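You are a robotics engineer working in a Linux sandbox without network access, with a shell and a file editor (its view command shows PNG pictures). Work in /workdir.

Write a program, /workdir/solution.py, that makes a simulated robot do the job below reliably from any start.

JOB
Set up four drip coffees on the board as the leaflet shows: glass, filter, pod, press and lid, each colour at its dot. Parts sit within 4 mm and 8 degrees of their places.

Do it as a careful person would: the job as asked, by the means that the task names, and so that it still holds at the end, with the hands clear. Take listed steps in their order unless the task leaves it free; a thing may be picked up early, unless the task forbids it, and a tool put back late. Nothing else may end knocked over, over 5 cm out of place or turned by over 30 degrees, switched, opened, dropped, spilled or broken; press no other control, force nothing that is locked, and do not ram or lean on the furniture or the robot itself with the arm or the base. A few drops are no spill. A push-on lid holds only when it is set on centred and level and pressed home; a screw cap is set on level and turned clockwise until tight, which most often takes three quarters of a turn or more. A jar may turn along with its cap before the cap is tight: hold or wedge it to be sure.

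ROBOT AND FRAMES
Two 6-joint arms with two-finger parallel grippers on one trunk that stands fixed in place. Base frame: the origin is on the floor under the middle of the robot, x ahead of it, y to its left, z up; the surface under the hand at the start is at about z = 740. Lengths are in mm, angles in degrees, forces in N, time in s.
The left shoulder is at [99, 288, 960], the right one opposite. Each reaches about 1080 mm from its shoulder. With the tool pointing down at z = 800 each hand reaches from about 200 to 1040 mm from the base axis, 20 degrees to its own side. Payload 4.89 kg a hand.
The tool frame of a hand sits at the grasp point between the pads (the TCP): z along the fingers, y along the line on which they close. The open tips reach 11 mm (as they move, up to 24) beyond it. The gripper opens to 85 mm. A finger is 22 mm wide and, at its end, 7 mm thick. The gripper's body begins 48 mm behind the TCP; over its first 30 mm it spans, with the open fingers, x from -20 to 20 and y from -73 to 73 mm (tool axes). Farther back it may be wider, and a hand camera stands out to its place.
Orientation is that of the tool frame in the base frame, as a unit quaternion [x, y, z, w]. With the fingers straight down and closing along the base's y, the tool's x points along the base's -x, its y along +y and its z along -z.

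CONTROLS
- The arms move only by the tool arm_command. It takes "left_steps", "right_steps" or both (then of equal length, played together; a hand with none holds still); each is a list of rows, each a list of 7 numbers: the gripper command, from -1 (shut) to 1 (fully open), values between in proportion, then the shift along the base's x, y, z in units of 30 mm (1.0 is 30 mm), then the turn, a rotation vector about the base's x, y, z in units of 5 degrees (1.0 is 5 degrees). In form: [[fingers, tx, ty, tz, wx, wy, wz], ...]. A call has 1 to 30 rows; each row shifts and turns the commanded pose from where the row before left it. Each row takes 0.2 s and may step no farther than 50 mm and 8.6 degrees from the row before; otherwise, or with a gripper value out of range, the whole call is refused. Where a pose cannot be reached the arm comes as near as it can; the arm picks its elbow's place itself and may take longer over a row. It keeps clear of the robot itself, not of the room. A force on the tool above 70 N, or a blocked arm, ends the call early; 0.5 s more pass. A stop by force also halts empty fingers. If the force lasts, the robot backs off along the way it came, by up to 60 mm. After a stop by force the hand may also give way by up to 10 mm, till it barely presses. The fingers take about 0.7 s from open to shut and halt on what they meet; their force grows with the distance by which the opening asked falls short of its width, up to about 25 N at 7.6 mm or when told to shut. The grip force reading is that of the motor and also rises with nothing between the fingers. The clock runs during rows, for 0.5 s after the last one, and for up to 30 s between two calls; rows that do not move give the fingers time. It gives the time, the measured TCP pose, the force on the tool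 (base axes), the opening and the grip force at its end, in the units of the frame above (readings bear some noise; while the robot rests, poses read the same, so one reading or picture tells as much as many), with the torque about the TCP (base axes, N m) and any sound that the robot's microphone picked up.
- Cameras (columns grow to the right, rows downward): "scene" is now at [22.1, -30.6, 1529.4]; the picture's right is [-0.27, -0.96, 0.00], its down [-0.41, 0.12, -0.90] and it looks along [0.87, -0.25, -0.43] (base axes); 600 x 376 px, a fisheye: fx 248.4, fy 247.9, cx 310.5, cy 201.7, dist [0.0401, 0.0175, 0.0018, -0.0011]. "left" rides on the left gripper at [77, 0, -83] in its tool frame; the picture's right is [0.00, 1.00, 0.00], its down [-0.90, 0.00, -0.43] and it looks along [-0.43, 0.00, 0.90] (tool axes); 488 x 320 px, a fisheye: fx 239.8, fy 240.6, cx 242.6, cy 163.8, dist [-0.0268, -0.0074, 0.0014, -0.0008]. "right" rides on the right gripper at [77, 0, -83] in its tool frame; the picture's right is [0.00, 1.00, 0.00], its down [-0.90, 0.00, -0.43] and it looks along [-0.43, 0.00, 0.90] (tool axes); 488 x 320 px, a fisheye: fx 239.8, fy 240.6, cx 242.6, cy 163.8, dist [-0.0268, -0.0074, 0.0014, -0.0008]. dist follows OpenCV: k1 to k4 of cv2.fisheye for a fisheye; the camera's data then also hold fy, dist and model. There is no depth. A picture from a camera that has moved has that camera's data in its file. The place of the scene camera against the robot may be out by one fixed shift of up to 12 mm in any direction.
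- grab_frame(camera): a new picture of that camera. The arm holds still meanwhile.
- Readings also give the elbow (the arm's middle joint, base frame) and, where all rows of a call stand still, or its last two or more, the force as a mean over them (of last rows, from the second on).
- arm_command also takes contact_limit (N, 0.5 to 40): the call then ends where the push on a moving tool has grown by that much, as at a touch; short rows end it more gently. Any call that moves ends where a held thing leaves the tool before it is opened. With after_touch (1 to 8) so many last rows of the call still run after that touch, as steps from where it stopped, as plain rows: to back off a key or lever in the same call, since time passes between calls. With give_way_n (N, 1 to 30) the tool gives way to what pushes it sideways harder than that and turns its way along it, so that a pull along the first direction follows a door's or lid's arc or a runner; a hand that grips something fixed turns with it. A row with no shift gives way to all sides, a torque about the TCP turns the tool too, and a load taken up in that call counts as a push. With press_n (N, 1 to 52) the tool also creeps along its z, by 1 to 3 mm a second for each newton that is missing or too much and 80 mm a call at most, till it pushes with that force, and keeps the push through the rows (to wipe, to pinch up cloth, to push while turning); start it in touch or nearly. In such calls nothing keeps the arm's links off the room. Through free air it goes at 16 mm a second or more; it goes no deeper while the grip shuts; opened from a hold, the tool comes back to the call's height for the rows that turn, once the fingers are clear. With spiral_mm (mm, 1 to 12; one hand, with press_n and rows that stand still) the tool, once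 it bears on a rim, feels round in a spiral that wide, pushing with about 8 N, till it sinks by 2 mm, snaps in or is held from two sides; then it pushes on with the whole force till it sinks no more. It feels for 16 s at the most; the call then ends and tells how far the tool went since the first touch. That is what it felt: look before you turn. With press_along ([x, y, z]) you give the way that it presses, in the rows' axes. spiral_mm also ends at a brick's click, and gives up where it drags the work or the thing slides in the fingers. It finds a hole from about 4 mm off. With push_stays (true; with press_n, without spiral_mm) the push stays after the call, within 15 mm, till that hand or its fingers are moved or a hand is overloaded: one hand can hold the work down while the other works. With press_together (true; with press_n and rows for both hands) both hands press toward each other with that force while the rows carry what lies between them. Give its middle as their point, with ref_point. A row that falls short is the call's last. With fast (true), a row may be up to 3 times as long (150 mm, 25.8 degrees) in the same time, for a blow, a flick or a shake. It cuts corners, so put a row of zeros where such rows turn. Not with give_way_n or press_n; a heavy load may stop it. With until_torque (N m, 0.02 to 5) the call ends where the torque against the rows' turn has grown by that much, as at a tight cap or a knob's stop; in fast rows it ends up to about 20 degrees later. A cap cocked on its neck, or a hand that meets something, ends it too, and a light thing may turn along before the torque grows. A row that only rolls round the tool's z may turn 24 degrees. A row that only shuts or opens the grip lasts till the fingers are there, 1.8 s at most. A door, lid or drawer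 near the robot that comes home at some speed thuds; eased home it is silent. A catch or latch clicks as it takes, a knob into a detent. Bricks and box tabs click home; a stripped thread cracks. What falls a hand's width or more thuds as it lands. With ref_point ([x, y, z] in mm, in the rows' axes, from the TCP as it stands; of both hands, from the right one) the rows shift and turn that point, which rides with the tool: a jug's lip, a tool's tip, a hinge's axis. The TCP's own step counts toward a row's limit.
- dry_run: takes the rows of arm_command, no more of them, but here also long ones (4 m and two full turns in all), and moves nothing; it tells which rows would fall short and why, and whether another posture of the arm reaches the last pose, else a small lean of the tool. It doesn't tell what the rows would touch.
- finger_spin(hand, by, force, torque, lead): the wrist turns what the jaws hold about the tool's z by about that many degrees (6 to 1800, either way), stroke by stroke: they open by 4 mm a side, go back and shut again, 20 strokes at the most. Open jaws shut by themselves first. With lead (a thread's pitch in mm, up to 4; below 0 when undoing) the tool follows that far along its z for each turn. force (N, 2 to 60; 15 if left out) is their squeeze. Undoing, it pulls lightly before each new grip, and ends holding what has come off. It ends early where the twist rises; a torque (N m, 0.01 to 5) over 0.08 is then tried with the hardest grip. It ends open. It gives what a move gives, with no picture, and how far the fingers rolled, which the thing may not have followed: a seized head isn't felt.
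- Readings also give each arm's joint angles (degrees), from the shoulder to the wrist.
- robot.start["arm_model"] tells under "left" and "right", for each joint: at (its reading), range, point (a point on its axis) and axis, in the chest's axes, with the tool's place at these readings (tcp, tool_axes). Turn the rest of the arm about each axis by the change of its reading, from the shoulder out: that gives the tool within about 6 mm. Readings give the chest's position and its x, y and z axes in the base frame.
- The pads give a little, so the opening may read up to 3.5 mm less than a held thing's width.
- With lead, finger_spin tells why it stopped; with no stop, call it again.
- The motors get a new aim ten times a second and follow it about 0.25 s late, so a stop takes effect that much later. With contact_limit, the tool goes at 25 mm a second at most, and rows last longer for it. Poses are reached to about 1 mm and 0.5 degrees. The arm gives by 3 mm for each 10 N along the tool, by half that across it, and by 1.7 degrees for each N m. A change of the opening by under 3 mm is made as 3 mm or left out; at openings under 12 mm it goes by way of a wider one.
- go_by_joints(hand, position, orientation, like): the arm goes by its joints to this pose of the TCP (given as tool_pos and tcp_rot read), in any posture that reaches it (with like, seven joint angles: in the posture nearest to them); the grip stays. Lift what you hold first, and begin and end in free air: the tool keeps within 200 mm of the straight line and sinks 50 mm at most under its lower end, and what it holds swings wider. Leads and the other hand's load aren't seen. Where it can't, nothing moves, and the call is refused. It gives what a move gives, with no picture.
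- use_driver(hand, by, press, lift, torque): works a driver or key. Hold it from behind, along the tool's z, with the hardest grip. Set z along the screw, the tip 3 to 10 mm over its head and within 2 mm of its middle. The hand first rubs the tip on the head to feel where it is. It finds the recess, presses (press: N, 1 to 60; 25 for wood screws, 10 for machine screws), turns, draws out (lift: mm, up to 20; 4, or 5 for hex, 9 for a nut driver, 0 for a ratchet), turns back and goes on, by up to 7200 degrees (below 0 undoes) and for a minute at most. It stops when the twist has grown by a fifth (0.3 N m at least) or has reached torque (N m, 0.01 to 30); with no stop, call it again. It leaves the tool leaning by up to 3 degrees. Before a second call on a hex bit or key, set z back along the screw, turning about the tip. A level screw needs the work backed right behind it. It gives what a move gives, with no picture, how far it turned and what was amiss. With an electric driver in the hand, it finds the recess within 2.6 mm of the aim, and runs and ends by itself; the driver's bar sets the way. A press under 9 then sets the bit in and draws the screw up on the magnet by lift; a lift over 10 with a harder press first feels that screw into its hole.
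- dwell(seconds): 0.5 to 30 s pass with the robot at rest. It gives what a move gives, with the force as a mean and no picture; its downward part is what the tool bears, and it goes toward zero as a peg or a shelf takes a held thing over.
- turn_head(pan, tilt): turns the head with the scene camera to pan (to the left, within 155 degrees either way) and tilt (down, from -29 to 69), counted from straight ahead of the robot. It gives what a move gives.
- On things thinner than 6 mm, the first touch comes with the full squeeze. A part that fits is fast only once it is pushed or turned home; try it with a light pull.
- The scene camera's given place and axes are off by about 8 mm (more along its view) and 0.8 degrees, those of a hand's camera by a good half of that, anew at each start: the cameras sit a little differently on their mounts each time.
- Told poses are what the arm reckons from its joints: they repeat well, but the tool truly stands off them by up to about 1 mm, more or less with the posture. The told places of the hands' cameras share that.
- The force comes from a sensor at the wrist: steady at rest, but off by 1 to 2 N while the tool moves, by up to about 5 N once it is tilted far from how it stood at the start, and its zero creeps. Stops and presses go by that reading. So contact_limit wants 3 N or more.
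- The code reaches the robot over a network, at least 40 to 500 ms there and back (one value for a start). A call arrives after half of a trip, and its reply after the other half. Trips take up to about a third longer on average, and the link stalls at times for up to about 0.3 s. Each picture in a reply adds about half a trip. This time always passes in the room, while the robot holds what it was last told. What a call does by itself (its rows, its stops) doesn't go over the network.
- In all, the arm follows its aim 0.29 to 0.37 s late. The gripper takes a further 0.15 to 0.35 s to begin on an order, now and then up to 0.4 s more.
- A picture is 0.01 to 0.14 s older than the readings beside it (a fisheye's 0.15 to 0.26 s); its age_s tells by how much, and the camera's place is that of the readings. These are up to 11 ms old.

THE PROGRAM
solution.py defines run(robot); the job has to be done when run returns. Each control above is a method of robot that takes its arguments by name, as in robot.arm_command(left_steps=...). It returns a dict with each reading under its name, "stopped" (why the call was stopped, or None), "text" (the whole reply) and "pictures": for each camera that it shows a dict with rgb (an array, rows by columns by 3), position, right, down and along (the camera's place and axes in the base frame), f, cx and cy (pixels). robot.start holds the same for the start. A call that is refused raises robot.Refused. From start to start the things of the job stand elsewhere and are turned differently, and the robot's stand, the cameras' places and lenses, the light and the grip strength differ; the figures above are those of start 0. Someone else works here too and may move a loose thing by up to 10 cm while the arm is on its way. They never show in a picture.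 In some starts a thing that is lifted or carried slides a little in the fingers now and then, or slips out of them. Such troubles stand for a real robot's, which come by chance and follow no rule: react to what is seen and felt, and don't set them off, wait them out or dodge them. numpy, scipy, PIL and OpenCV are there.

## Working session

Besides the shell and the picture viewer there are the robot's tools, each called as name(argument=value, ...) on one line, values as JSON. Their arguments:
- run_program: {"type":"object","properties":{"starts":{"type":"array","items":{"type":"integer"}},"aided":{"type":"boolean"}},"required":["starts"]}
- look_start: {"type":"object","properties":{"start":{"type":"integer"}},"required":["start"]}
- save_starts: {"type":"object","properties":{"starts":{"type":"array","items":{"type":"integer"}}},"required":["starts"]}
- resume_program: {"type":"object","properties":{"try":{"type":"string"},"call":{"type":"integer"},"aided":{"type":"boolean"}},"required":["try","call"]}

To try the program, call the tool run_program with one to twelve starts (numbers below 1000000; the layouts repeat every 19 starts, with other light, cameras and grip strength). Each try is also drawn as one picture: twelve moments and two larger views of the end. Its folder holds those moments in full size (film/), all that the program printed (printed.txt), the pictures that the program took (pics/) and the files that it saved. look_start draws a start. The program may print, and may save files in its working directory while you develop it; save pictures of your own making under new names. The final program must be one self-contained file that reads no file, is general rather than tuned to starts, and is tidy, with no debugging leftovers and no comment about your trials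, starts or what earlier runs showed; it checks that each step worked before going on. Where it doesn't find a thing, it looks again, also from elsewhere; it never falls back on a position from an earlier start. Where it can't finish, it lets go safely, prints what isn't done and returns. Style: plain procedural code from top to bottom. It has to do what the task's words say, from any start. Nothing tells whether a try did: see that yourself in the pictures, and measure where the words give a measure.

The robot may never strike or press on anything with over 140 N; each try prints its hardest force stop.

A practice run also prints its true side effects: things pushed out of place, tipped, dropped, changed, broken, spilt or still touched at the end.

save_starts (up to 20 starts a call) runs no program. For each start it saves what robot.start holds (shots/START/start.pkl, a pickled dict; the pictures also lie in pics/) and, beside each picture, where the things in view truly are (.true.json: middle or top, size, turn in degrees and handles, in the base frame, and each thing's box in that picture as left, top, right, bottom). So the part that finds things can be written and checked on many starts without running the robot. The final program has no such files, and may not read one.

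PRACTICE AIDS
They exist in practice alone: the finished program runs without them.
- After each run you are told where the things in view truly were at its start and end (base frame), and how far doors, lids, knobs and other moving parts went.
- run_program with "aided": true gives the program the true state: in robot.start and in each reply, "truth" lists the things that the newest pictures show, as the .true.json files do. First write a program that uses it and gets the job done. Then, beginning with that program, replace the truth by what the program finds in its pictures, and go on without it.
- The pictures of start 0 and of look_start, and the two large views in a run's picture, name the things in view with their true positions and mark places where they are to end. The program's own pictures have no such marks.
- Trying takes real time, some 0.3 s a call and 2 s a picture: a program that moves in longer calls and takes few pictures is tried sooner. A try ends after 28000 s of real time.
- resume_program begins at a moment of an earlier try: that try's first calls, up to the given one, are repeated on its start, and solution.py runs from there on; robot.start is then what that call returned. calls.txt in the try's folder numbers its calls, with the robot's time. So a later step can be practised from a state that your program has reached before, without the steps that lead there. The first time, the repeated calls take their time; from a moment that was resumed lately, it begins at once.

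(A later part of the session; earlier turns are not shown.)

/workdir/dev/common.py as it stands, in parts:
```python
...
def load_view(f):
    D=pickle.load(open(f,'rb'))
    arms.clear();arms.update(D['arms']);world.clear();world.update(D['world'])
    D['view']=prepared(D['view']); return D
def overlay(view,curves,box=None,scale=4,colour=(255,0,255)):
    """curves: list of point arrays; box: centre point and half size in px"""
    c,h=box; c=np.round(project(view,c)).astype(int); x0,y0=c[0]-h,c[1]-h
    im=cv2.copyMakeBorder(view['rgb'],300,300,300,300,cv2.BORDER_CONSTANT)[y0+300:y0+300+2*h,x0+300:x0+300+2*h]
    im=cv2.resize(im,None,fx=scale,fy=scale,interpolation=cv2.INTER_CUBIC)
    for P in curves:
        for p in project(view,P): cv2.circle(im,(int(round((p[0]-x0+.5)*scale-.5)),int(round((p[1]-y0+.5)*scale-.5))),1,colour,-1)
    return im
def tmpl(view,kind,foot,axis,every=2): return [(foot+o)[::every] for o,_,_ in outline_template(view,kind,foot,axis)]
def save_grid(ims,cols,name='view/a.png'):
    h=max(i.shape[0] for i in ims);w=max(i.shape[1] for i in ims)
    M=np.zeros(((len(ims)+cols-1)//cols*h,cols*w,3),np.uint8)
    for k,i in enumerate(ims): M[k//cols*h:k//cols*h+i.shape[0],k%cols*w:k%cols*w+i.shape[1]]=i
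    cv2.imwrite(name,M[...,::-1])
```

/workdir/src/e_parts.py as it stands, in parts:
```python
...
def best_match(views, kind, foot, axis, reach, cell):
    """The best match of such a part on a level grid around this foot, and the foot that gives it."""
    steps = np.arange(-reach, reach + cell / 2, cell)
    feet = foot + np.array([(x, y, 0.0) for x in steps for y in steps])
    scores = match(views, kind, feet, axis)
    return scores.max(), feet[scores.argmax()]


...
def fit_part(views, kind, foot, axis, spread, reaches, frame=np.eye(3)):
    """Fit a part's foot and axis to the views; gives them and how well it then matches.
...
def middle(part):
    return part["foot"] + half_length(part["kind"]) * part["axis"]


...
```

```bash
cd /workdir && cat dev/lg.sh; dev/lg.sh 012_start136 812 824 | cut -c1-220; echo; cat dev/tracer.py; cat dev/mess.py; cat dev/common.py
```

```text
#!/bin/bash
# dev/lg.sh dir from to : log lines between two call numbers
awk -v a=$2 -v b=$3 '{if (match($0,/#[0-9]+ t/)) n=substr($0,RSTART+1,RLENGTH-3)+0; if (n>=a && n<=b) print}' runs/*$1/log.txt | grep -v "look_from" | sed -E 's/ score:[0-9.]+ colour:[a-z]+//; s/STOP stopped in row ([0-9]+) \([a-z ]*\): the force on the tool changed.*/TOUCH/; s/([0-9]\.[0-9])00/\1/g' | cut -c1-${W:-190}
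    #812 t1610 r n1 at[700.8,-247.9,955.8] o14.3 F[-0.3,0.2,1.2] 
    #813 t1611 r n2 at[701.1,-248.0,949.9] o14.3 F[-0.3,0.0,0.7] G 
    #814 t1612 r n1 at[701.1,-248.0,948.0] o14.3 F[0.1,0.4,1.0] 
    #815 t1615 r n14 at[700.8,-248.0,929.1] o14.3 F[0.2,0.3,1.8] G TOUCH
 lower ( right {kind:lid colour:blue foot:[2.3,-0.0,36.4] axis:[-0.102,-0.0,-0.995] score:0.93} yl(0,5.8) [702.6,-247.9] 913.00 886.50) -> True
   #816 t1616 r n1 at[700.8,-248.0,929.0] o30.1 F[-0.1,0.3,0.3] 
   #817 t1618 r n4 at[700.6,-247.9,998.7] o30.1 F[0.2,-0.3,-0.2] 
   #818 t1620 r n1 at[700.6,-247.9,998.7] o85.0 F[0.4,-0.1,-0.2] 
put  -> {kind:lid colour:blue foot:[702.6,-247.9,891.5] axis:[0.0,0.0,1.0] score:0.93}
look view819 carry_out pod[704, -247, 854] glass[704, -247, 801]
sight (view819 {kind:lid colour:blue foot:[702.6,-247.9,891.5] axis:[0.0,0.0,1.0] score:0.93} 6.00) -> [702.6,-247.9,891.5]
next_carry (lid (1)) -> None
best_turn ({kind:lid foot:[810.6,-170.0,766.8] axis:[0.536,-0.390,-0.749]}) -> {cost:42.97 hand:right part:{kind:lid foot:[810.6,-170.0,766.8] axis:[0.536,-0.390,-0.749] score:0.86 colour:gr
> turn_over ( {cost:42.97 hand:right part:{kind:lid foot:[810.6,-170.0,766.8] axis:[0.536,-0.390,-0.749]} take:yl(138,36.1) offset:[9.6,-9.2,4.9] width:59.40 spare:20.00 put:yl(60,-54.0) pla
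 > take ( right {kind:lid foot:[810.6,-170.0,766.8] axis:[0.536,-0.390,-0.749]} yl(138,36.1) [9.6,-9.2,4.9] 59.40 79.40)
    #820 t1626 r n22 at[820.3,-178.9,930.2] o80.1 F[-0.1,-0.2,1.3] 
    #821 t1630 r n17 at[819.8,-179.4,847.4] o80.1 F[0.1,-0.6,1.8] G 
  look view822 take lid[819, -175, 755]tilt140
  sight (view822 {kind:lid foot:[810.6,-170.0,766.8] axis:[0.536,-0.390,-0.749]} 7.00) -> None
 take  -> None
turn_over  -> False
> survey ()
   #823 t1632 r n4 at[819.4,-179.5,965.0] o85.0 F[1.3,-0.6,1.4] 
   #824 t1638 r n22 at[379.9,-520.4,1042.2] o85.0 F[0.3,1.1,0.4] 



# ================= dev tracer (not part of the final program)
import copy as _copy, pickle as _pickle, time as _time, traceback as _tb
_log = open('log.txt', 'w', buffering=1)
_st = {'n': 0, 'clock': 0.0, 'truth': None, 'depth': 0, 'v': 0}
_NM = {'coffee glass': 'glass', 'drip filter': 'filter', 'coffee pod': 'pod', 'filter press': 'press', 'filter lid': 'lid'}

def _fmt(x):
    if isinstance(x, np.ndarray):
        if x.shape == (3, 3):
            return 'yl(%.0f,%.1f)' % (np.degrees(np.arctan2(-x[0, 1], x[1, 1])), np.degrees(np.arcsin(-x[2, 0])))
        if x.size > 8: return 'arr%s' % (x.shape,)
        return '[' + ','.join(('%.1f' if abs(x).max() > 1.5 else '%.3f') % v for v in x.ravel()) + ']'
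    if isinstance(x, (float, np.floating)): return '%.2f' % x
    if isinstance(x, dict):
        if 'rgb' in x: return 'view%d' % x.get('id', -1)
        return '{' + ' '.join('%s:%s' % (k, _fmt(v)) for k, v in x.items()) + '}'
    if isinstance(x, list) and len(x) > 4 and isinstance(x[0], dict) and 'rgb' in x[0]: return 'views%d..%d' % (x[0]['id'], x[-1]['id'])
    if isinstance(x, (list, tuple)): return '(' + ' '.join(_fmt(v) for v in x) + ')'
    if isinstance(x, _Robot): return ''
    return str(x)

class _Robot:
    def __init__(self, r): self.r, self.start, self.Refused = r, r.start, r.Refused
    def __getattr__(self, name):
        def call(**kw):
            rep = getattr(self.r, name)(**kw)
            _st['n'] += 1
            _st['clock'] = rep.get('clock', _st['clock'])
            if name == 'grab_frame':
                _st['truth'] = rep.get('truth')
            else:
                hs = [h for h in HANDS if h + '_steps' in kw]
                snd = [l for l in rep['text'].split('\n') if 'sound' in l.lower() or 'heard' in l.lower()]
                _log.write('%s  #%d t%.0f %s %s%s%s\n' % (' ' * _st['depth'], _st['n'], _st['clock'], ' '.join(
                    '%s n%d at%s o%.1f F%s' % (h[0], len(kw[h + '_steps']), _fmt(np.array(rep[h + '_tool_pos'])), rep[h + '_opening'], _fmt(np.array(rep[h + '_wrist_force']) + 0.0)) for h in hs),
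                    'G ' if 'contact_limit' in kw else '', ('STOP ' + str(rep['stopped'])) if rep['stopped'] else '', ' '.join(snd)))
                if rep['stopped'] and 'as much as was asked' not in rep['stopped']:
                    open('texts.txt', 'a').write('#%d\n%s\n' % (_st['n'], rep['text']))
            return rep
        return call

def _wrap(name, before=False):
    f = globals()[name]
    def g(*a, **k):
        if before: _log.write('%s> %s %s\n' % (' ' * _st['depth'], name, _fmt(a)))
        args = _fmt(a)
        _st['depth'] += 1
        try: r = f(*a, **k)
        finally: _st['depth'] -= 1
        _log.write('%s%s %s -> %s\n' % (' ' * _st['depth'], name, '' if before else args, _fmt(r)))
        return r
    globals()[name] = g

_look = look
def look(robot, hand):
    v = _look(robot, hand)
    v['id'] = _st['n']
    import inspect as _insp
    fr = [f for f in _insp.stack()[1:6] if f.function not in ('g', '<listcomp>')][0]
    loc = {k: x for k, x in fr.frame.f_locals.items() if k in ('part', 'load', 'slot', 'kind', 'axes', 'placed', 'point')}
    _pickle.dump(dict(view={k: x for k, x in v.items() if k not in ('log', 'clear', 'edges')}, truth=_st['truth'], world={k: x for k, x in world.items() if k not in ('background',)}, arms=arms, caller=fr.function, loc=loc), open('v%04d.pkl' % _st['n'], 'wb'))
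    near = [t for t in (_st['truth'] or []) if np.linalg.norm(np.array(t['centre'][:2]) - v['tool'][:2]) < 75]
    _log.write('%slook view%d %s %s\n' % (' ' * _st['depth'], _st['n'], fr.function, ' '.join('%s%s%s' % (_NM.get(t['name'], t['name']), [int(c) for c in t['centre']], ('tilt%s' % t['tilt']) if t.get('tilt') else '') for t in near)))
    return v

for _n in ('sight', 'fit_seat', 'fit_board', 'fit_mount', 'next_carry', 'find_target', 'lower', 'best_turn', 'identify', 'changed_places', 'holding', 'lacking_'):
    if _n in globals(): _wrap(_n)
for _n in ('take', 'put', 'survey', 'turn_over', 'examine', 'inspect', 'find_lacking', 'set_down'):
    if _n in globals(): _wrap(_n, True)
_cl = check_load
def check_load(view, load):
    a = held(view['hand'], load); _cl(view, load); b = held(view['hand'], load)
    _log.write('%scheck_load d%s axis%s\n' % (' ' * _st['depth'], _fmt(b['foot'] - a['foot'] + 1e-9), _fmt(b['axis'])))
_run = run
def run(robot):
    t = _time.process_time()
    try: _run(_Robot(robot))
    except Exception:
        _log.write(_tb.format_exc()); print(_tb.format_exc()[-600:])
    _log.write('END clock %.0f cpu %.0f stacks %s\n' % (_st['clock'], _time.process_time() - t, [len(s) for s in world['stacks']]))


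# ================= practice harness: lays parts on their side or upside down to practise the recovery
MOST_ROUNDS, MOST_SETBACKS = 150, 22
import inspect as _i2
_SRC = open('solution.py').read() if False else '''@@BEST_TURN@@'''
_SRC = _SRC.replace('def best_turn(part):', 'def _mess_turn(part, target, spots):').replace('free_places(part)', 'spots')
_SRC = _SRC.replace('if abs(tilt) <= SAFE_TILTS[kind]:', 'if False:').replace('abs(abs(tilt) - RESTS[kind][0]) <= 3.0 and part["axis"][2] < 0.9', 'abs(abs(tilt) - target) <= 5.0').replace('if abs(tilt) > SAFE_TILTS[kind]:', 'if False:')
exec(_SRC)
_advance = advance
_ms = {'rng': None, 'done': set()}
def advance(robot, kind):
    if _ms['rng'] is None: _ms['rng'] = np.random.default_rng(int(abs(world['board'][0] * 1000)))
    rng = _ms['rng']; left = [p for p in world['loose'] if p['kind'] == kind]
    key = (kind, sum(len(s) for s in world['stacks']))
    if key not in _ms['done'] and left and all(p['axis'][2] > 0.9 for p in left):
        _ms['done'].add(key)
        if rng.random() < {'glass': 0.3, 'filter': 0.25, 'pod': 0.3, 'press': 0.35, 'lid': 0.35}[kind]:
            part = left[rng.integers(len(left))]; moved = False
            targets = [{'glass': 88, 'filter': 95, 'pod': 88, 'press': 98, 'lid': 102}[kind]] + [176] * int(kind in ('glass', 'filter', 'pod') and rng.random() < 0.65)
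            for target in targets:
                spots = middle(part)[:2] + rng.normal(0, 45, (60, 2))
                room = distances(np.column_stack([spots, np.full(60, TABLE_Z)]), obstacles([part]))
                spots = spots[(room > (56 if kind in ('glass', 'filter') else 34)) & (world['area'].find_simplex(spots) >= 0)][:5]
                keep = GRIPS[kind]['lean']; GRIPS[kind]['lean'] = 54
                turn = _mess_turn(part, target, spots) if len(spots) else None
                GRIPS[kind]['lean'] = keep
                if not turn: break
                moved = True
                if not turn_over(robot, turn): part = None; break
                part = world['loose'][-1]
            if moved:
                if part: forget(part)
                _log.write('DROP %s %s\n' % (kind, targets))
                return False
    return _advance(robot, kind)
import glob,pickle,time,sys,os,json
for f in sorted(glob.glob('/workdir/src/*.py')): exec(compile(open(f).read(),f,'exec'))
def load_survey(d):
    D=pickle.load(open(d+'/survey.pkl','rb'))
    for h in HANDS: arms[h]={'mount':np.zeros(6)}
    if not os.path.exists(d+'/cal.pkl'):
        V=[prepared(v) for v in D['views']];X=[prepared(v) for v in D['extra']]
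        b=max((spot_board(v) for v in V[2:6]),key=lambda s:s[0])[1]
        pickle.dump({h:fit_mount([v for v in V[2:6]+X if v['hand']==h],b) for h in HANDS},open(d+'/cal.pkl','wb'))
    C=pickle.load(open(d+'/cal.pkl','rb'))
    for h in HANDS: arms[h]['mount']=C[h][1]
    world['board']=(C['left'][0]+C['right'][0])/2
    V=[prepared(v) for v in D['views']]
    for h in HANDS: arms[h]['table']=table_colour([v for v in V if v['hand']==h])
    return V,[prepared(v) for v in D['extra']],D['truth']
NM={'coffee glass':'glass','drip filter':'filter','coffee pod':'pod','filter press':'press','filter lid':'lid'}
def load_view(f):
    D=pickle.load(open(f,'rb'))
    arms.clear();arms.update(D['arms']);world.clear();world.update(D['world'])
    D['view']=prepared(D['view']); return D
def overlay(view,curves,box=None,scale=4,colour=(255,0,255)):
    """curves: list of point arrays; box: centre point and half size in px"""
    c,h=box; c=np.round(project(view,c)).astype(int); x0,y0=c[0]-h,c[1]-h
    im=cv2.copyMakeBorder(view['rgb'],300,300,300,300,cv2.BORDER_CONSTANT)[y0+300:y0+300+2*h,x0+300:x0+300+2*h]
    im=cv2.resize(im,None,fx=scale,fy=scale,interpolation=cv2.INTER_CUBIC)
    for P in curves:
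        for p in project(view,P): cv2.circle(im,(int(round((p[0]-x0+.5)*scale-.5)),int(round((p[1]-y0+.5)*scale-.5))),1,colour,-1)
    return im
def tmpl(view,kind,foot,axis,every=2): return [(foot+o)[::every] for o,_,_ in outline_template(view,kind,foot,axis)]
def save_grid(ims,cols,name='view/a.png'):
    h=max(i.shape[0] for i in ims);w=max(i.shape[1] for i in ims)
    M=np.zeros(((len(ims)+cols-1)//cols*h,cols*w,3),np.uint8)
    for k,i in enumerate(ims): M[k//cols*h:k//cols*h+i.shape[0],k%cols*w:k%cols*w+i.shape[1]]=i
    cv2.imwrite(name,M[...,::-1])
```

```bash
cd /workdir && cat dev/ex.py; cat dev/t_id.py; cat > dev/t_tk.py <<'E'
exec(open('/workdir/dev/common.py').read())
ims=[]
for a in sys.argv[1:]:
    d,n=a.split(':'); D=load_view(glob.glob('runs/*%s/v%04d.pkl'%(d,int(n)))[0]); v=D['view']; p=D['loc']['part']
    k,ax=p['kind'],p['axis']
    s0,f=best_match([v],k,p['foot'],ax,7.0,1.0)
    f2,_,s=fit_part([v],k,f,ax,(3,3,0,0,0,0),(3,3,2))
    print(a,k,p['foot'].round(1),ax.round(2),'%.2f %.2f'%(s0,s),(f2-p['foot']).round(1))
    ims.append(overlay(v,[],(middle(p),70),3)); ims.append(overlay(v,tmpl(v,k,f2,ax,1),(middle(p),70),3))
save_grid(ims,4)
E
grep -n "look view.* take lid.*tilt" runs/012_*/log.txt | cut -c1-120
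```

```text
"""overlay of the fit after close looks: dev/ex.py dir:call ... (call = number shown by summ.py)"""
exec(open('/workdir/dev/common.py').read())
import re
ims=[]
for a in sys.argv[1:]:
    d,n=a.split(':'); d=glob.glob('runs/*'+d)[-1]
    l=[l for l in open(d+'/log.txt') if re.search(r'identify \(\((view\d+ )?view%d\)'%(int(n)+1),l)][0]
    ids=re.findall(r'view(\d+)',l); m=re.search(r'kind:(\w+) foot:\[([^\]]*)\] axis:\[([^\]]*)\]',l)
    for i in ids:
        D=load_view(d+'/v%04d.pkl'%int(i));v=D['view']
        if m:
            k,f,ax=m[1],np.array(eval(m[2])),np.array(eval(m[3]));ax/=np.linalg.norm(ax)
            ims.append(overlay(v,tmpl(v,k,f,ax,1),(D['loc']['point'],int(os.environ.get('R',95))),2))
        else: ims.append(overlay(v,[],(D['loc']['point'],int(os.environ.get('R',95))),2))
save_grid(ims,4)
exec(open('/workdir/dev/common.py').read())
import re
for a in sys.argv[1:]:
    d,n=a.split(':'); d=glob.glob('runs/*'+d)[-1]
    l=[l for l in open(d+'/log.txt') if re.search(r'identify \(\((view\d+ )?view%d\)'%(int(n)+1),l)][0]
    V=[]
    for i in re.findall(r'view(\d+)',l): D=load_view(d+'/v%04d.pkl'%int(i));V.append(D['view'])
    t=time.time();p=identify(V,[re.search(r'\) \((\w+)\)',l)[1]],D['loc']['point'][:2],18.0)
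    print(a,'%.1fs'%(time.time()-t),p and (p['kind'],p['colour'],middle(p).round(0).tolist(),int(np.degrees(np.arccos(p['axis'][2]))),int(np.degrees(np.arctan2(p['axis'][1],p['axis'][0]))),round(p['score'],2)))
runs/012_start130/log.txt:1164:  look view735 take lid[863, 118, 755]tilt140
runs/012_start130/log.txt:1168:  look view738 take lid[863, 118, 755]tilt140
runs/012_start131/log.txt:1761:  look view1113 take lid[614, -429, 755]tilt140
runs/012_start131/log.txt:1765:  look view1116 take lid[614, -429, 755]tilt140
runs/012_start133/log.txt:447:  look view289 take lid[709, -308, 754] filter[770, -315, 775]tilt103
runs/012_start133/log.txt:451:  look view292 take lid[709, -308, 754] filter[770, -315, 775]tilt103
runs/012_start133/log.txt:454:  look view294 take lid[709, -308, 754] filter[770, -315, 775]tilt103
runs/012_start133/log.txt:1351:  look view863 take lid[623, -318, 755]tilt140
runs/012_start133/log.txt:1355:  look view866 take lid[623, -318, 755]tilt140
runs/012_start133/log.txt:1426:  look view908 take lid[612, -360, 755]tilt140
runs/012_start133/log.txt:1474:  look view940 take lid[612, -360, 755]tilt140
runs/012_start133/log.txt:1522:  look view972 take lid[612, -360, 755]tilt140
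runs/012_start133/log.txt:1570:  look view1004 take lid[612, -360, 755]tilt140
runs/012_start133/log.txt:1574:  look view1007 take lid[612, -360, 755]tilt140
runs/012_start133/log.txt:1577:  look view1009 take lid[612, -360, 755]tilt140
runs/012_start136/log.txt:1283:  look view822 take lid[819, -175, 755]tilt140
runs/012_start136/log.txt:1331:  look view854 take lid[819, -175, 755]tilt140
runs/012_start136/log.txt:1379:  look view886 take lid[819, -175, 755]tilt140
runs/012_start136/log.txt:1427:  look view918 take lid[819, -175, 755]tilt140
runs/012_start136/log.txt:1474:  look view949 take lid[819, -175, 755]tilt140
runs/012_start136/log.txt:1522:  look view981 take lid[819, -175, 755]tilt140
runs/012_start136/log.txt:1570:  look view1013 take lid[819, -175, 755]tilt140
runs/012_start136/log.txt:1618:  look view1045 take lid[819, -175, 755]tilt140
runs/012_start136/log.txt:1666:  look view1077 take lid[819, -175, 755]tilt140
runs/012_start136/log.txt:1715:  look view1110 take lid[819, -175, 755]tilt140
runs/012_start136/log.txt:1763:  look view1142 take lid[819, -175, 755]tilt140
runs/012_start136/log.txt:1767:  look view1145 take lid[819, -175, 755]tilt140
runs/012_start136/log.txt:1770:  look view1147 take lid[819, -175, 755]tilt140
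```

```bash
cd /workdir && python3 dev/t_tk.py 012_start136:822 012_start136:1142 012_start133:908 012_start133:1004 012_start130:735 012_start131:1113
```

```text
012_start136:822 lid [ 810.6 -170.   766.8] [ 0.54 -0.39 -0.75] 0.49 0.49 [ 0.1 -4.1  0. ]
012_start136:1142 lid [ 810.1 -169.9  766.8] [ 0.56 -0.35 -0.75] 0.58 0.57 [ 2.5 -1.4  0. ]
012_start133:908 lid [ 621.3 -363.   766.8] [-0.61  0.26 -0.75] 0.58 0.55 [-2.6  1.4  0. ]
012_start133:1004 lid [ 620.1 -363.3  766.8] [-0.6   0.28 -0.75] 0.58 0.56 [-1.4  1.3  0. ]
012_start130:735 lid [863.2 108.9 766.8] [ 0.03  0.66 -0.75] 0.88 0.88 [-0.4 -0.5  0. ]
012_start131:1113 lid [ 603.6 -427.9  766.8] [ 0.66 -0.01 -0.75] 0.81 0.80 [ 1.3 -0.1  0. ]
```

View /workdir/view/a.png

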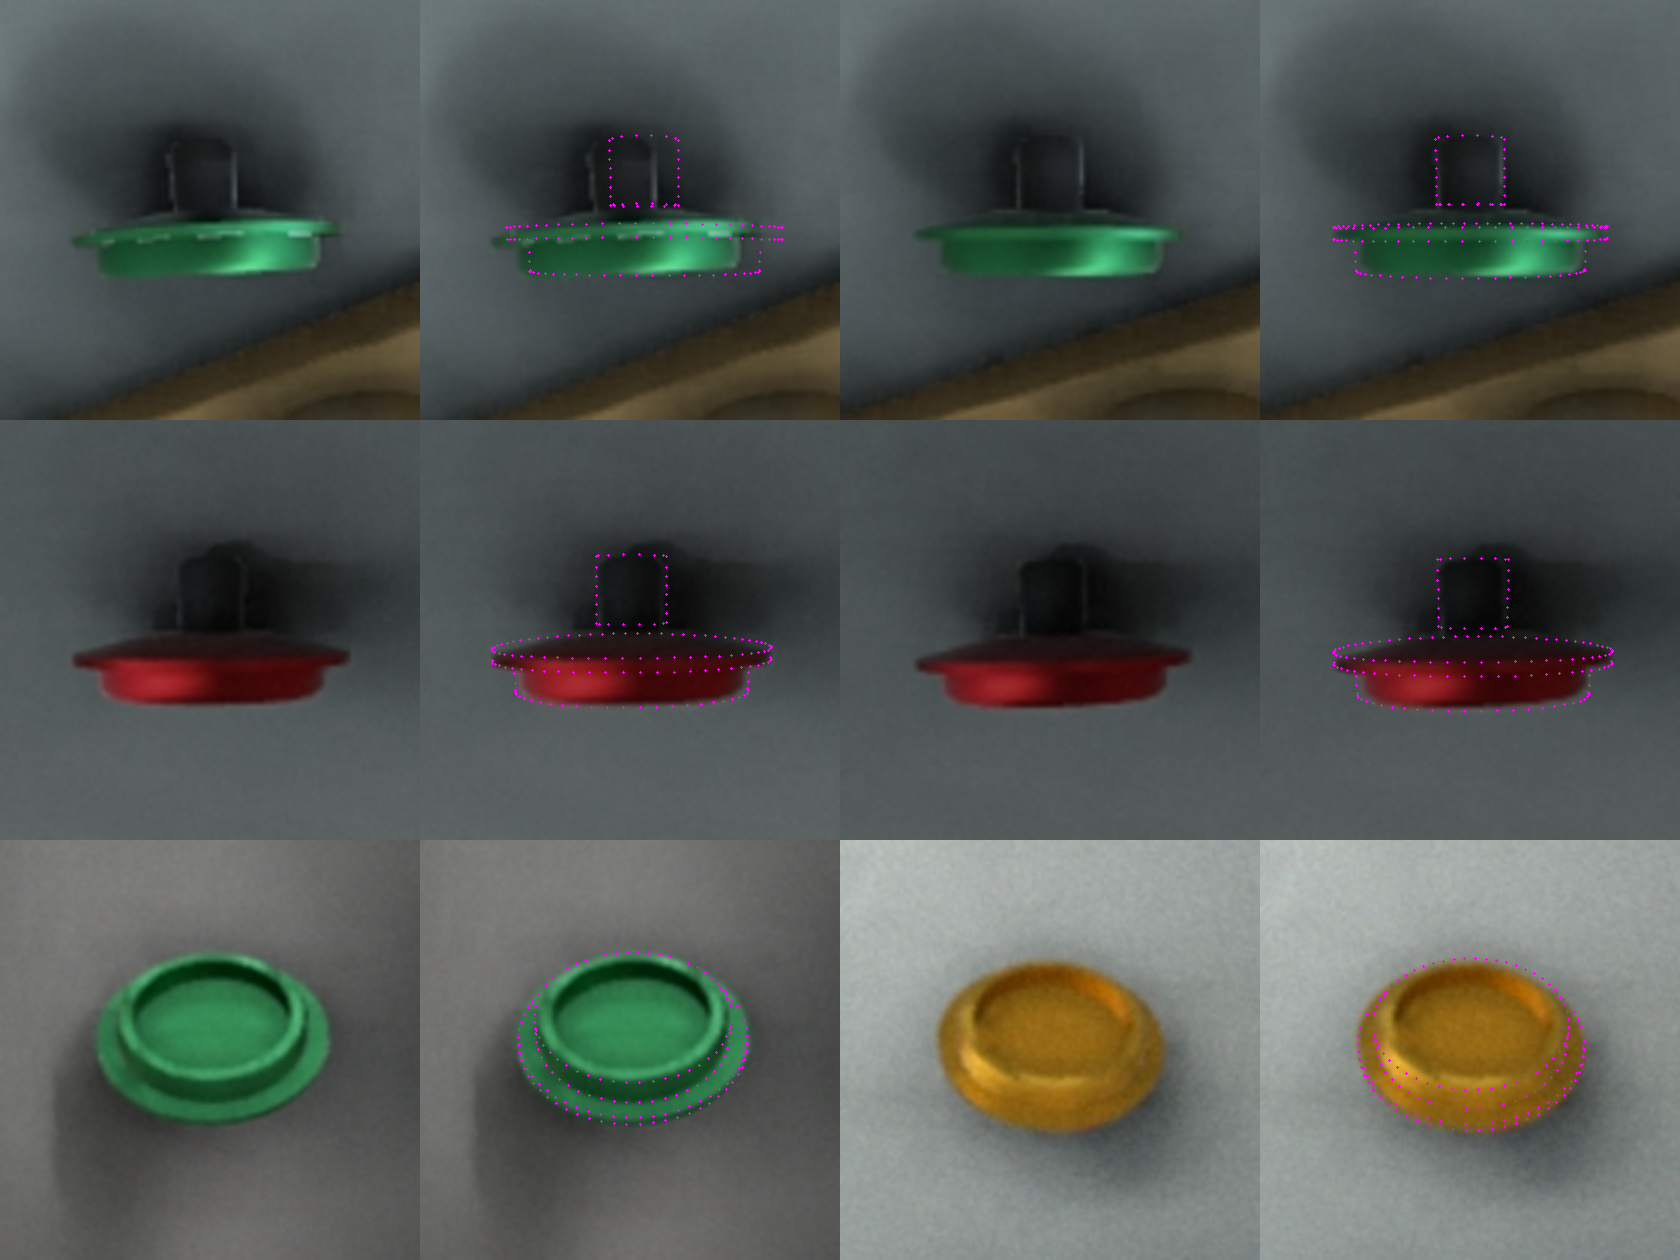

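```bash
cd /workdir && grep -n "look view.* look_closely.*pod\[[0-9, -]*\]tilt\(8\|9\)" runs/012_*/log.txt | cut -c1-130 | awk 'NR%1==0' | head -60
```

```text
runs/012_start129/log.txt:458:  look view291 look_closely pod[513, 263, 764]tilt90
runs/012_start129/log.txt:462:  look view295 look_closely pod[513, 263, 764]tilt90
runs/012_start130/log.txt:349:  look view219 look_closely pod[613, 328, 764]tilt90
runs/012_start130/log.txt:353:  look view223 look_closely pod[637, 402, 749] pod[613, 328, 764]tilt90
runs/012_start130/log.txt:386:   look view247 look_closely pod[637, 402, 749] pod[613, 328, 764]tilt90
runs/012_start130/log.txt:390:   look view251 look_closely pod[637, 402, 749] pod[613, 328, 764]tilt90
runs/012_start130/log.txt:582:  look view371 look_closely pod[540, 392, 764]tilt90
runs/012_start130/log.txt:586:  look view375 look_closely pod[540, 392, 764]tilt90
runs/012_start130/log.txt:663:  look view421 look_closely pod[538, 399, 764]tilt90
runs/012_start130/log.txt:667:  look view425 look_closely pod[538, 399, 764]tilt90
runs/012_start136/log.txt:743:  look view481 look_closely pod[597, 162, 764]tilt90
runs/012_start136/log.txt:747:  look view485 look_closely pod[597, 162, 764]tilt90
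runs/012_start136/log.txt:780:   look view509 look_closely pod[597, 162, 764]tilt90
runs/012_start136/log.txt:784:   look view513 look_closely pod[597, 162, 764]tilt90
```

```bash
cd /workdir && for s in 129 130 131 132 134 136; do echo == $s; grep -n "identify ((view[0-9]* view[0-9]*) (pod)" runs/012_start$s/log.txt | sed -E 's/colour.*//' | cut -c1-170; done
```

```text
== 129
463:  identify ((view291 view295) (pod) [511.6,262.9] 18.00) -> {kind:pod foot:[523.3,262.6,764.0] axis:[-1.000,-0.009,0.000] score:0.67 
505:  identify ((view319 view323) (pod) [517.4,266.9] 18.00) -> {kind:pod foot:[517.8,266.7,740.0] axis:[0.000,0.000,1.000] score:0.96 
542:   identify ((view347 view351) (pod) [517.3,267.4] 18.00) -> {kind:pod foot:[518.0,266.9,740.0] axis:[0.000,0.000,1.000] score:0.96 
== 130
354:  identify ((view219 view223) (pod) [616.2,322.2] 18.00) -> {kind:pod foot:[618.0,333.2,759.0] axis:[0.000,-0.000,-1.000] score:0.62 
391:   identify ((view247 view251) (pod) [612.8,328.1] 18.00) -> {kind:pod foot:[620.2,333.7,764.0] axis:[-0.765,-0.644,0.000] score:0.58 
441:   identify ((view283 view287) (pod) [701.1,341.1] 18.00) -> {kind:pod foot:[701.7,340.8,740.0] axis:[0.000,0.000,1.000] score:0.98 
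548:  identify ((view347 view351) (pod) [539.8,389.6] 18.00) -> {kind:pod foot:[544.7,385.8,759.0] axis:[0.000,0.000,-1.000] score:0.92 
587:  identify ((view371 view375) (pod) [540.9,390.3] 18.00) -> {kind:pod foot:[548.9,394.8,764.0] axis:[-0.954,-0.300,0.000] score:0.70 
629:  identify ((view397 view401) (pod) [539.9,390.2] 18.00) -> {kind:pod foot:[542.3,391.4,759.0] axis:[0.000,0.000,-1.000] score:0.93 
668:  identify ((view421 view425) (pod) [540.5,390.3] 18.00) -> {kind:pod foot:[528.5,396.5,764.0] axis:[0.968,0.252,0.000] score:0.71 
707:  identify ((view445 view449) (pod) [540.1,390.1] 18.00) -> {kind:pod foot:[532.6,388.4,740.0] axis:[0.000,0.000,1.000] score:0.97 
== 131
618:  identify ((view393 view397) (pod) [600.2,15.5] 18.00) -> {kind:pod foot:[599.6,3.6,764.0] axis:[0.004,1.000,0.000] score:0.66 
655:   identify ((view421 view425) (pod) [598.5,13.3] 18.00) -> {kind:pod foot:[599.6,3.6,764.0] axis:[0.007,1.000,0.000] score:0.63 
796:  identify ((view507 view511) (pod) [599.7,229.8] 18.00) -> {kind:pod foot:[594.6,223.7,759.0] axis:[0.000,0.000,-1.000] score:0.91 
835:  identify ((view531 view535) (pod) [599.8,230.3] 18.00) -> {kind:pod foot:[610.1,231.1,764.0] axis:[-1.000,0.002,0.000] score:0.66 
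877:  identify ((view557 view561) (pod) [600.4,229.7] 18.00) -> {kind:pod foot:[600.7,229.7,759.0] axis:[0.000,0.000,-1.000] score:0.91 
916:  identify ((view581 view585) (pod) [600.9,230.2] 18.00) -> {kind:pod foot:[611.5,230.5,764.0] axis:[-1.000,-0.022,0.000] score:0.66 
958:  identify ((view607 view611) (pod) [600.7,229.3] 18.00) -> {kind:pod foot:[603.9,230.1,759.0] axis:[0.000,-0.000,-1.000] score:0.90 
997:  identify ((view631 view635) (pod) [599.6,229.6] 18.00) -> {kind:pod foot:[610.1,229.6,764.0] axis:[-1.000,-0.001,0.000] score:0.71 
1039:  identify ((view657 view661) (pod) [600.1,229.3] 18.00) -> {kind:pod foot:[600.6,229.4,759.0] axis:[0.000,0.000,-1.000] score:0.92 
1078:  identify ((view681 view685) (pod) [600.2,229.9] 18.00) -> {kind:pod foot:[610.8,230.1,764.0] axis:[-1.000,-0.022,0.000] score:0.69 
1120:  identify ((view707 view711) (pod) [600.2,229.9] 18.00) -> {kind:pod foot:[601.0,230.2,759.0] axis:[0.000,0.000,-1.000] score:0.90 
1159:  identify ((view731 view735) (pod) [600.5,229.5] 18.00) -> {kind:pod foot:[591.8,229.4,764.0] axis:[1.000,0.029,0.000] score:0.66 
1198:  identify ((view755 view759) (pod) [600.5,230.6] 18.00) -> {kind:pod foot:[594.4,231.1,740.0] axis:[0.000,0.000,1.000] score:0.96 
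== 132
656:  identify ((view417 view421) (pod) [501.2,71.9] 18.00) -> {kind:pod foot:[504.9,60.7,764.0] axis:[-0.263,0.965,0.000] score:0.71 
698:  identify ((view445 view449) (pod) [501.9,67.7] 18.00) -> {kind:pod foot:[501.8,68.4,740.0] axis:[0.000,0.000,1.000] score:0.97 
735:   identify ((view473 view477) (pod) [501.6,68.7] 18.00) -> {kind:pod foot:[501.7,68.4,740.0] axis:[0.000,0.000,1.000] score:0.97 
839:  identify ((view537 view541) (pod) [488.5,59.6] 18.00) -> {kind:pod foot:[489.8,47.8,764.0] axis:[-0.508,0.861,0.000] score:0.71 
876:   identify ((view565 view569) (pod) [484.8,55.4] 18.00) -> {kind:pod foot:[489.7,47.5,764.0] axis:[-0.499,0.867,0.000] score:0.73 
951:  identify ((view610 view614) (pod) [500.5,390.5] 18.00) -> {kind:pod foot:[500.1,390.3,759.0] axis:[0.000,0.000,-1.000] score:0.94 
990:  identify ((view634 view638) (pod) [499.6,390.2] 18.00) -> {kind:pod foot:[509.7,389.1,764.0] axis:[-0.971,-0.238,0.000] score:0.70 
1032:  identify ((view660 view664) (pod) [500.1,390.0] 18.00) -> {kind:pod foot:[503.2,388.1,759.0] axis:[0.000,-0.000,-1.000] score:0.93 
1071:  identify ((view684 view688) (pod) [500.1,389.1] 18.00) -> {kind:pod foot:[509.5,389.9,764.0] axis:[-0.963,-0.268,0.000] score:0.72 
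1113:  identify ((view710 view714) (pod) [500.0,389.9] 18.00) -> {kind:pod foot:[499.8,390.1,759.0] axis:[0.000,0.000,-1.000] score:0.93 
1155:  identify ((view736 view740) (pod) [499.7,389.4] 18.00) -> {kind:pod foot:[490.9,386.3,764.0] axis:[0.954,0.301,0.000] score:0.69 
1194:  identify ((view760 view764) (pod) [500.4,390.4] 18.00) -> {kind:pod foot:[495.8,387.3,740.0] axis:[0.000,0.000,1.000] score:0.96 
1231:  identify ((view784 view788) (pod) [511.7,375.0] 18.00) -> {kind:pod foot:[523.1,377.8,764.0] axis:[-0.970,-0.244,0.000] score:0.68 
1258:  identify ((view792 view807) (pod) [514.0,378.0] 36.00) -> {kind:pod foot:[504.1,373.5,764.0] axis:[0.975,0.223,0.000] score:0.70 
1268:   identify ((view812 view816) (pod) [513.4,375.6] 18.00) -> {kind:pod foot:[504.4,371.6,764.0] axis:[0.975,0.221,0.000] score:0.67 
1308:  identify ((view836 view840) (pod) [500.0,390.3] 18.00) -> {kind:pod foot:[494.5,385.3,740.0] axis:[0.000,0.000,1.000] score:0.97 
== 134
765:  identify ((view478 view482) (pod) [655.0,140.1] 18.00) -> {kind:pod foot:[657.1,152.2,764.0] axis:[-0.481,-0.876,0.000] score:0.67 
802:   identify ((view506 view510) (pod) [652.7,144.6] 18.00) -> {kind:pod foot:[657.7,152.7,764.0] axis:[-0.488,-0.873,0.000] score:0.68 
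877:  identify ((view551 view555) (pod) [680.2,350.5] 18.00) -> {kind:pod foot:[681.6,348.8,759.0] axis:[0.000,-0.000,-1.000] score:0.95 
916:  identify ((view575 view579) (pod) [680.3,350.0] 18.00) -> {kind:pod foot:[671.8,369.0,764.0] axis:[1.000,-0.024,0.000] score:0.64 
961:  identify ((view603 view607) (pod) [680.0,349.9] 18.00) -> {kind:pod foot:[673.6,349.7,740.0] axis:[0.000,0.000,1.000] score:0.97 
== 136
601:  identify ((view383 view387) (pod) [563.1,58.0] 18.00) -> {kind:pod foot:[576.9,49.4,764.0] axis:[-0.221,0.975,0.000] score:0.73 
640:  identify ((view409 view413) (pod) [543.4,60.9] 18.00) -> {kind:pod foot:[542.8,60.0,740.0] axis:[0.000,0.000,1.000] score:0.97 
677:   identify ((view437 view441) (pod) [542.4,60.4] 18.00) -> {kind:pod foot:[542.6,59.9,740.0] axis:[0.000,0.000,1.000] score:0.97 
748:  identify ((view481 view485) (pod) [598.6,161.0] 18.00) -> {kind:pod foot:[587.8,164.6,764.0] axis:[0.955,-0.297,0.000] score:0.67 
785:   identify ((view509 view513) (pod) [596.3,161.8] 18.00) -> {kind:pod foot:[605.7,159.7,764.0] axis:[-0.974,0.228,0.000] score:0.68 
829:  identify ((view536 view540) (pod) [519.6,229.9] 18.00) -> {kind:pod foot:[522.1,228.5,740.0] axis:[0.000,0.000,1.000] score:0.97 
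```

```bash
cd /workdir && R=55 python3 - <<'E'
import subprocess,re
s=open('dev/ex.py').read().replace(",2))",",3))")
open('/tmp/ex3.py','w').write(s)
E
R=55 python3 /tmp/ex3.py 012_start129:294 012_start130:222 012_start130:374 012_start131:534 012_start132:420 012_start134:578 012_start136:484 012_start132:787
```

```text
(no output)
```

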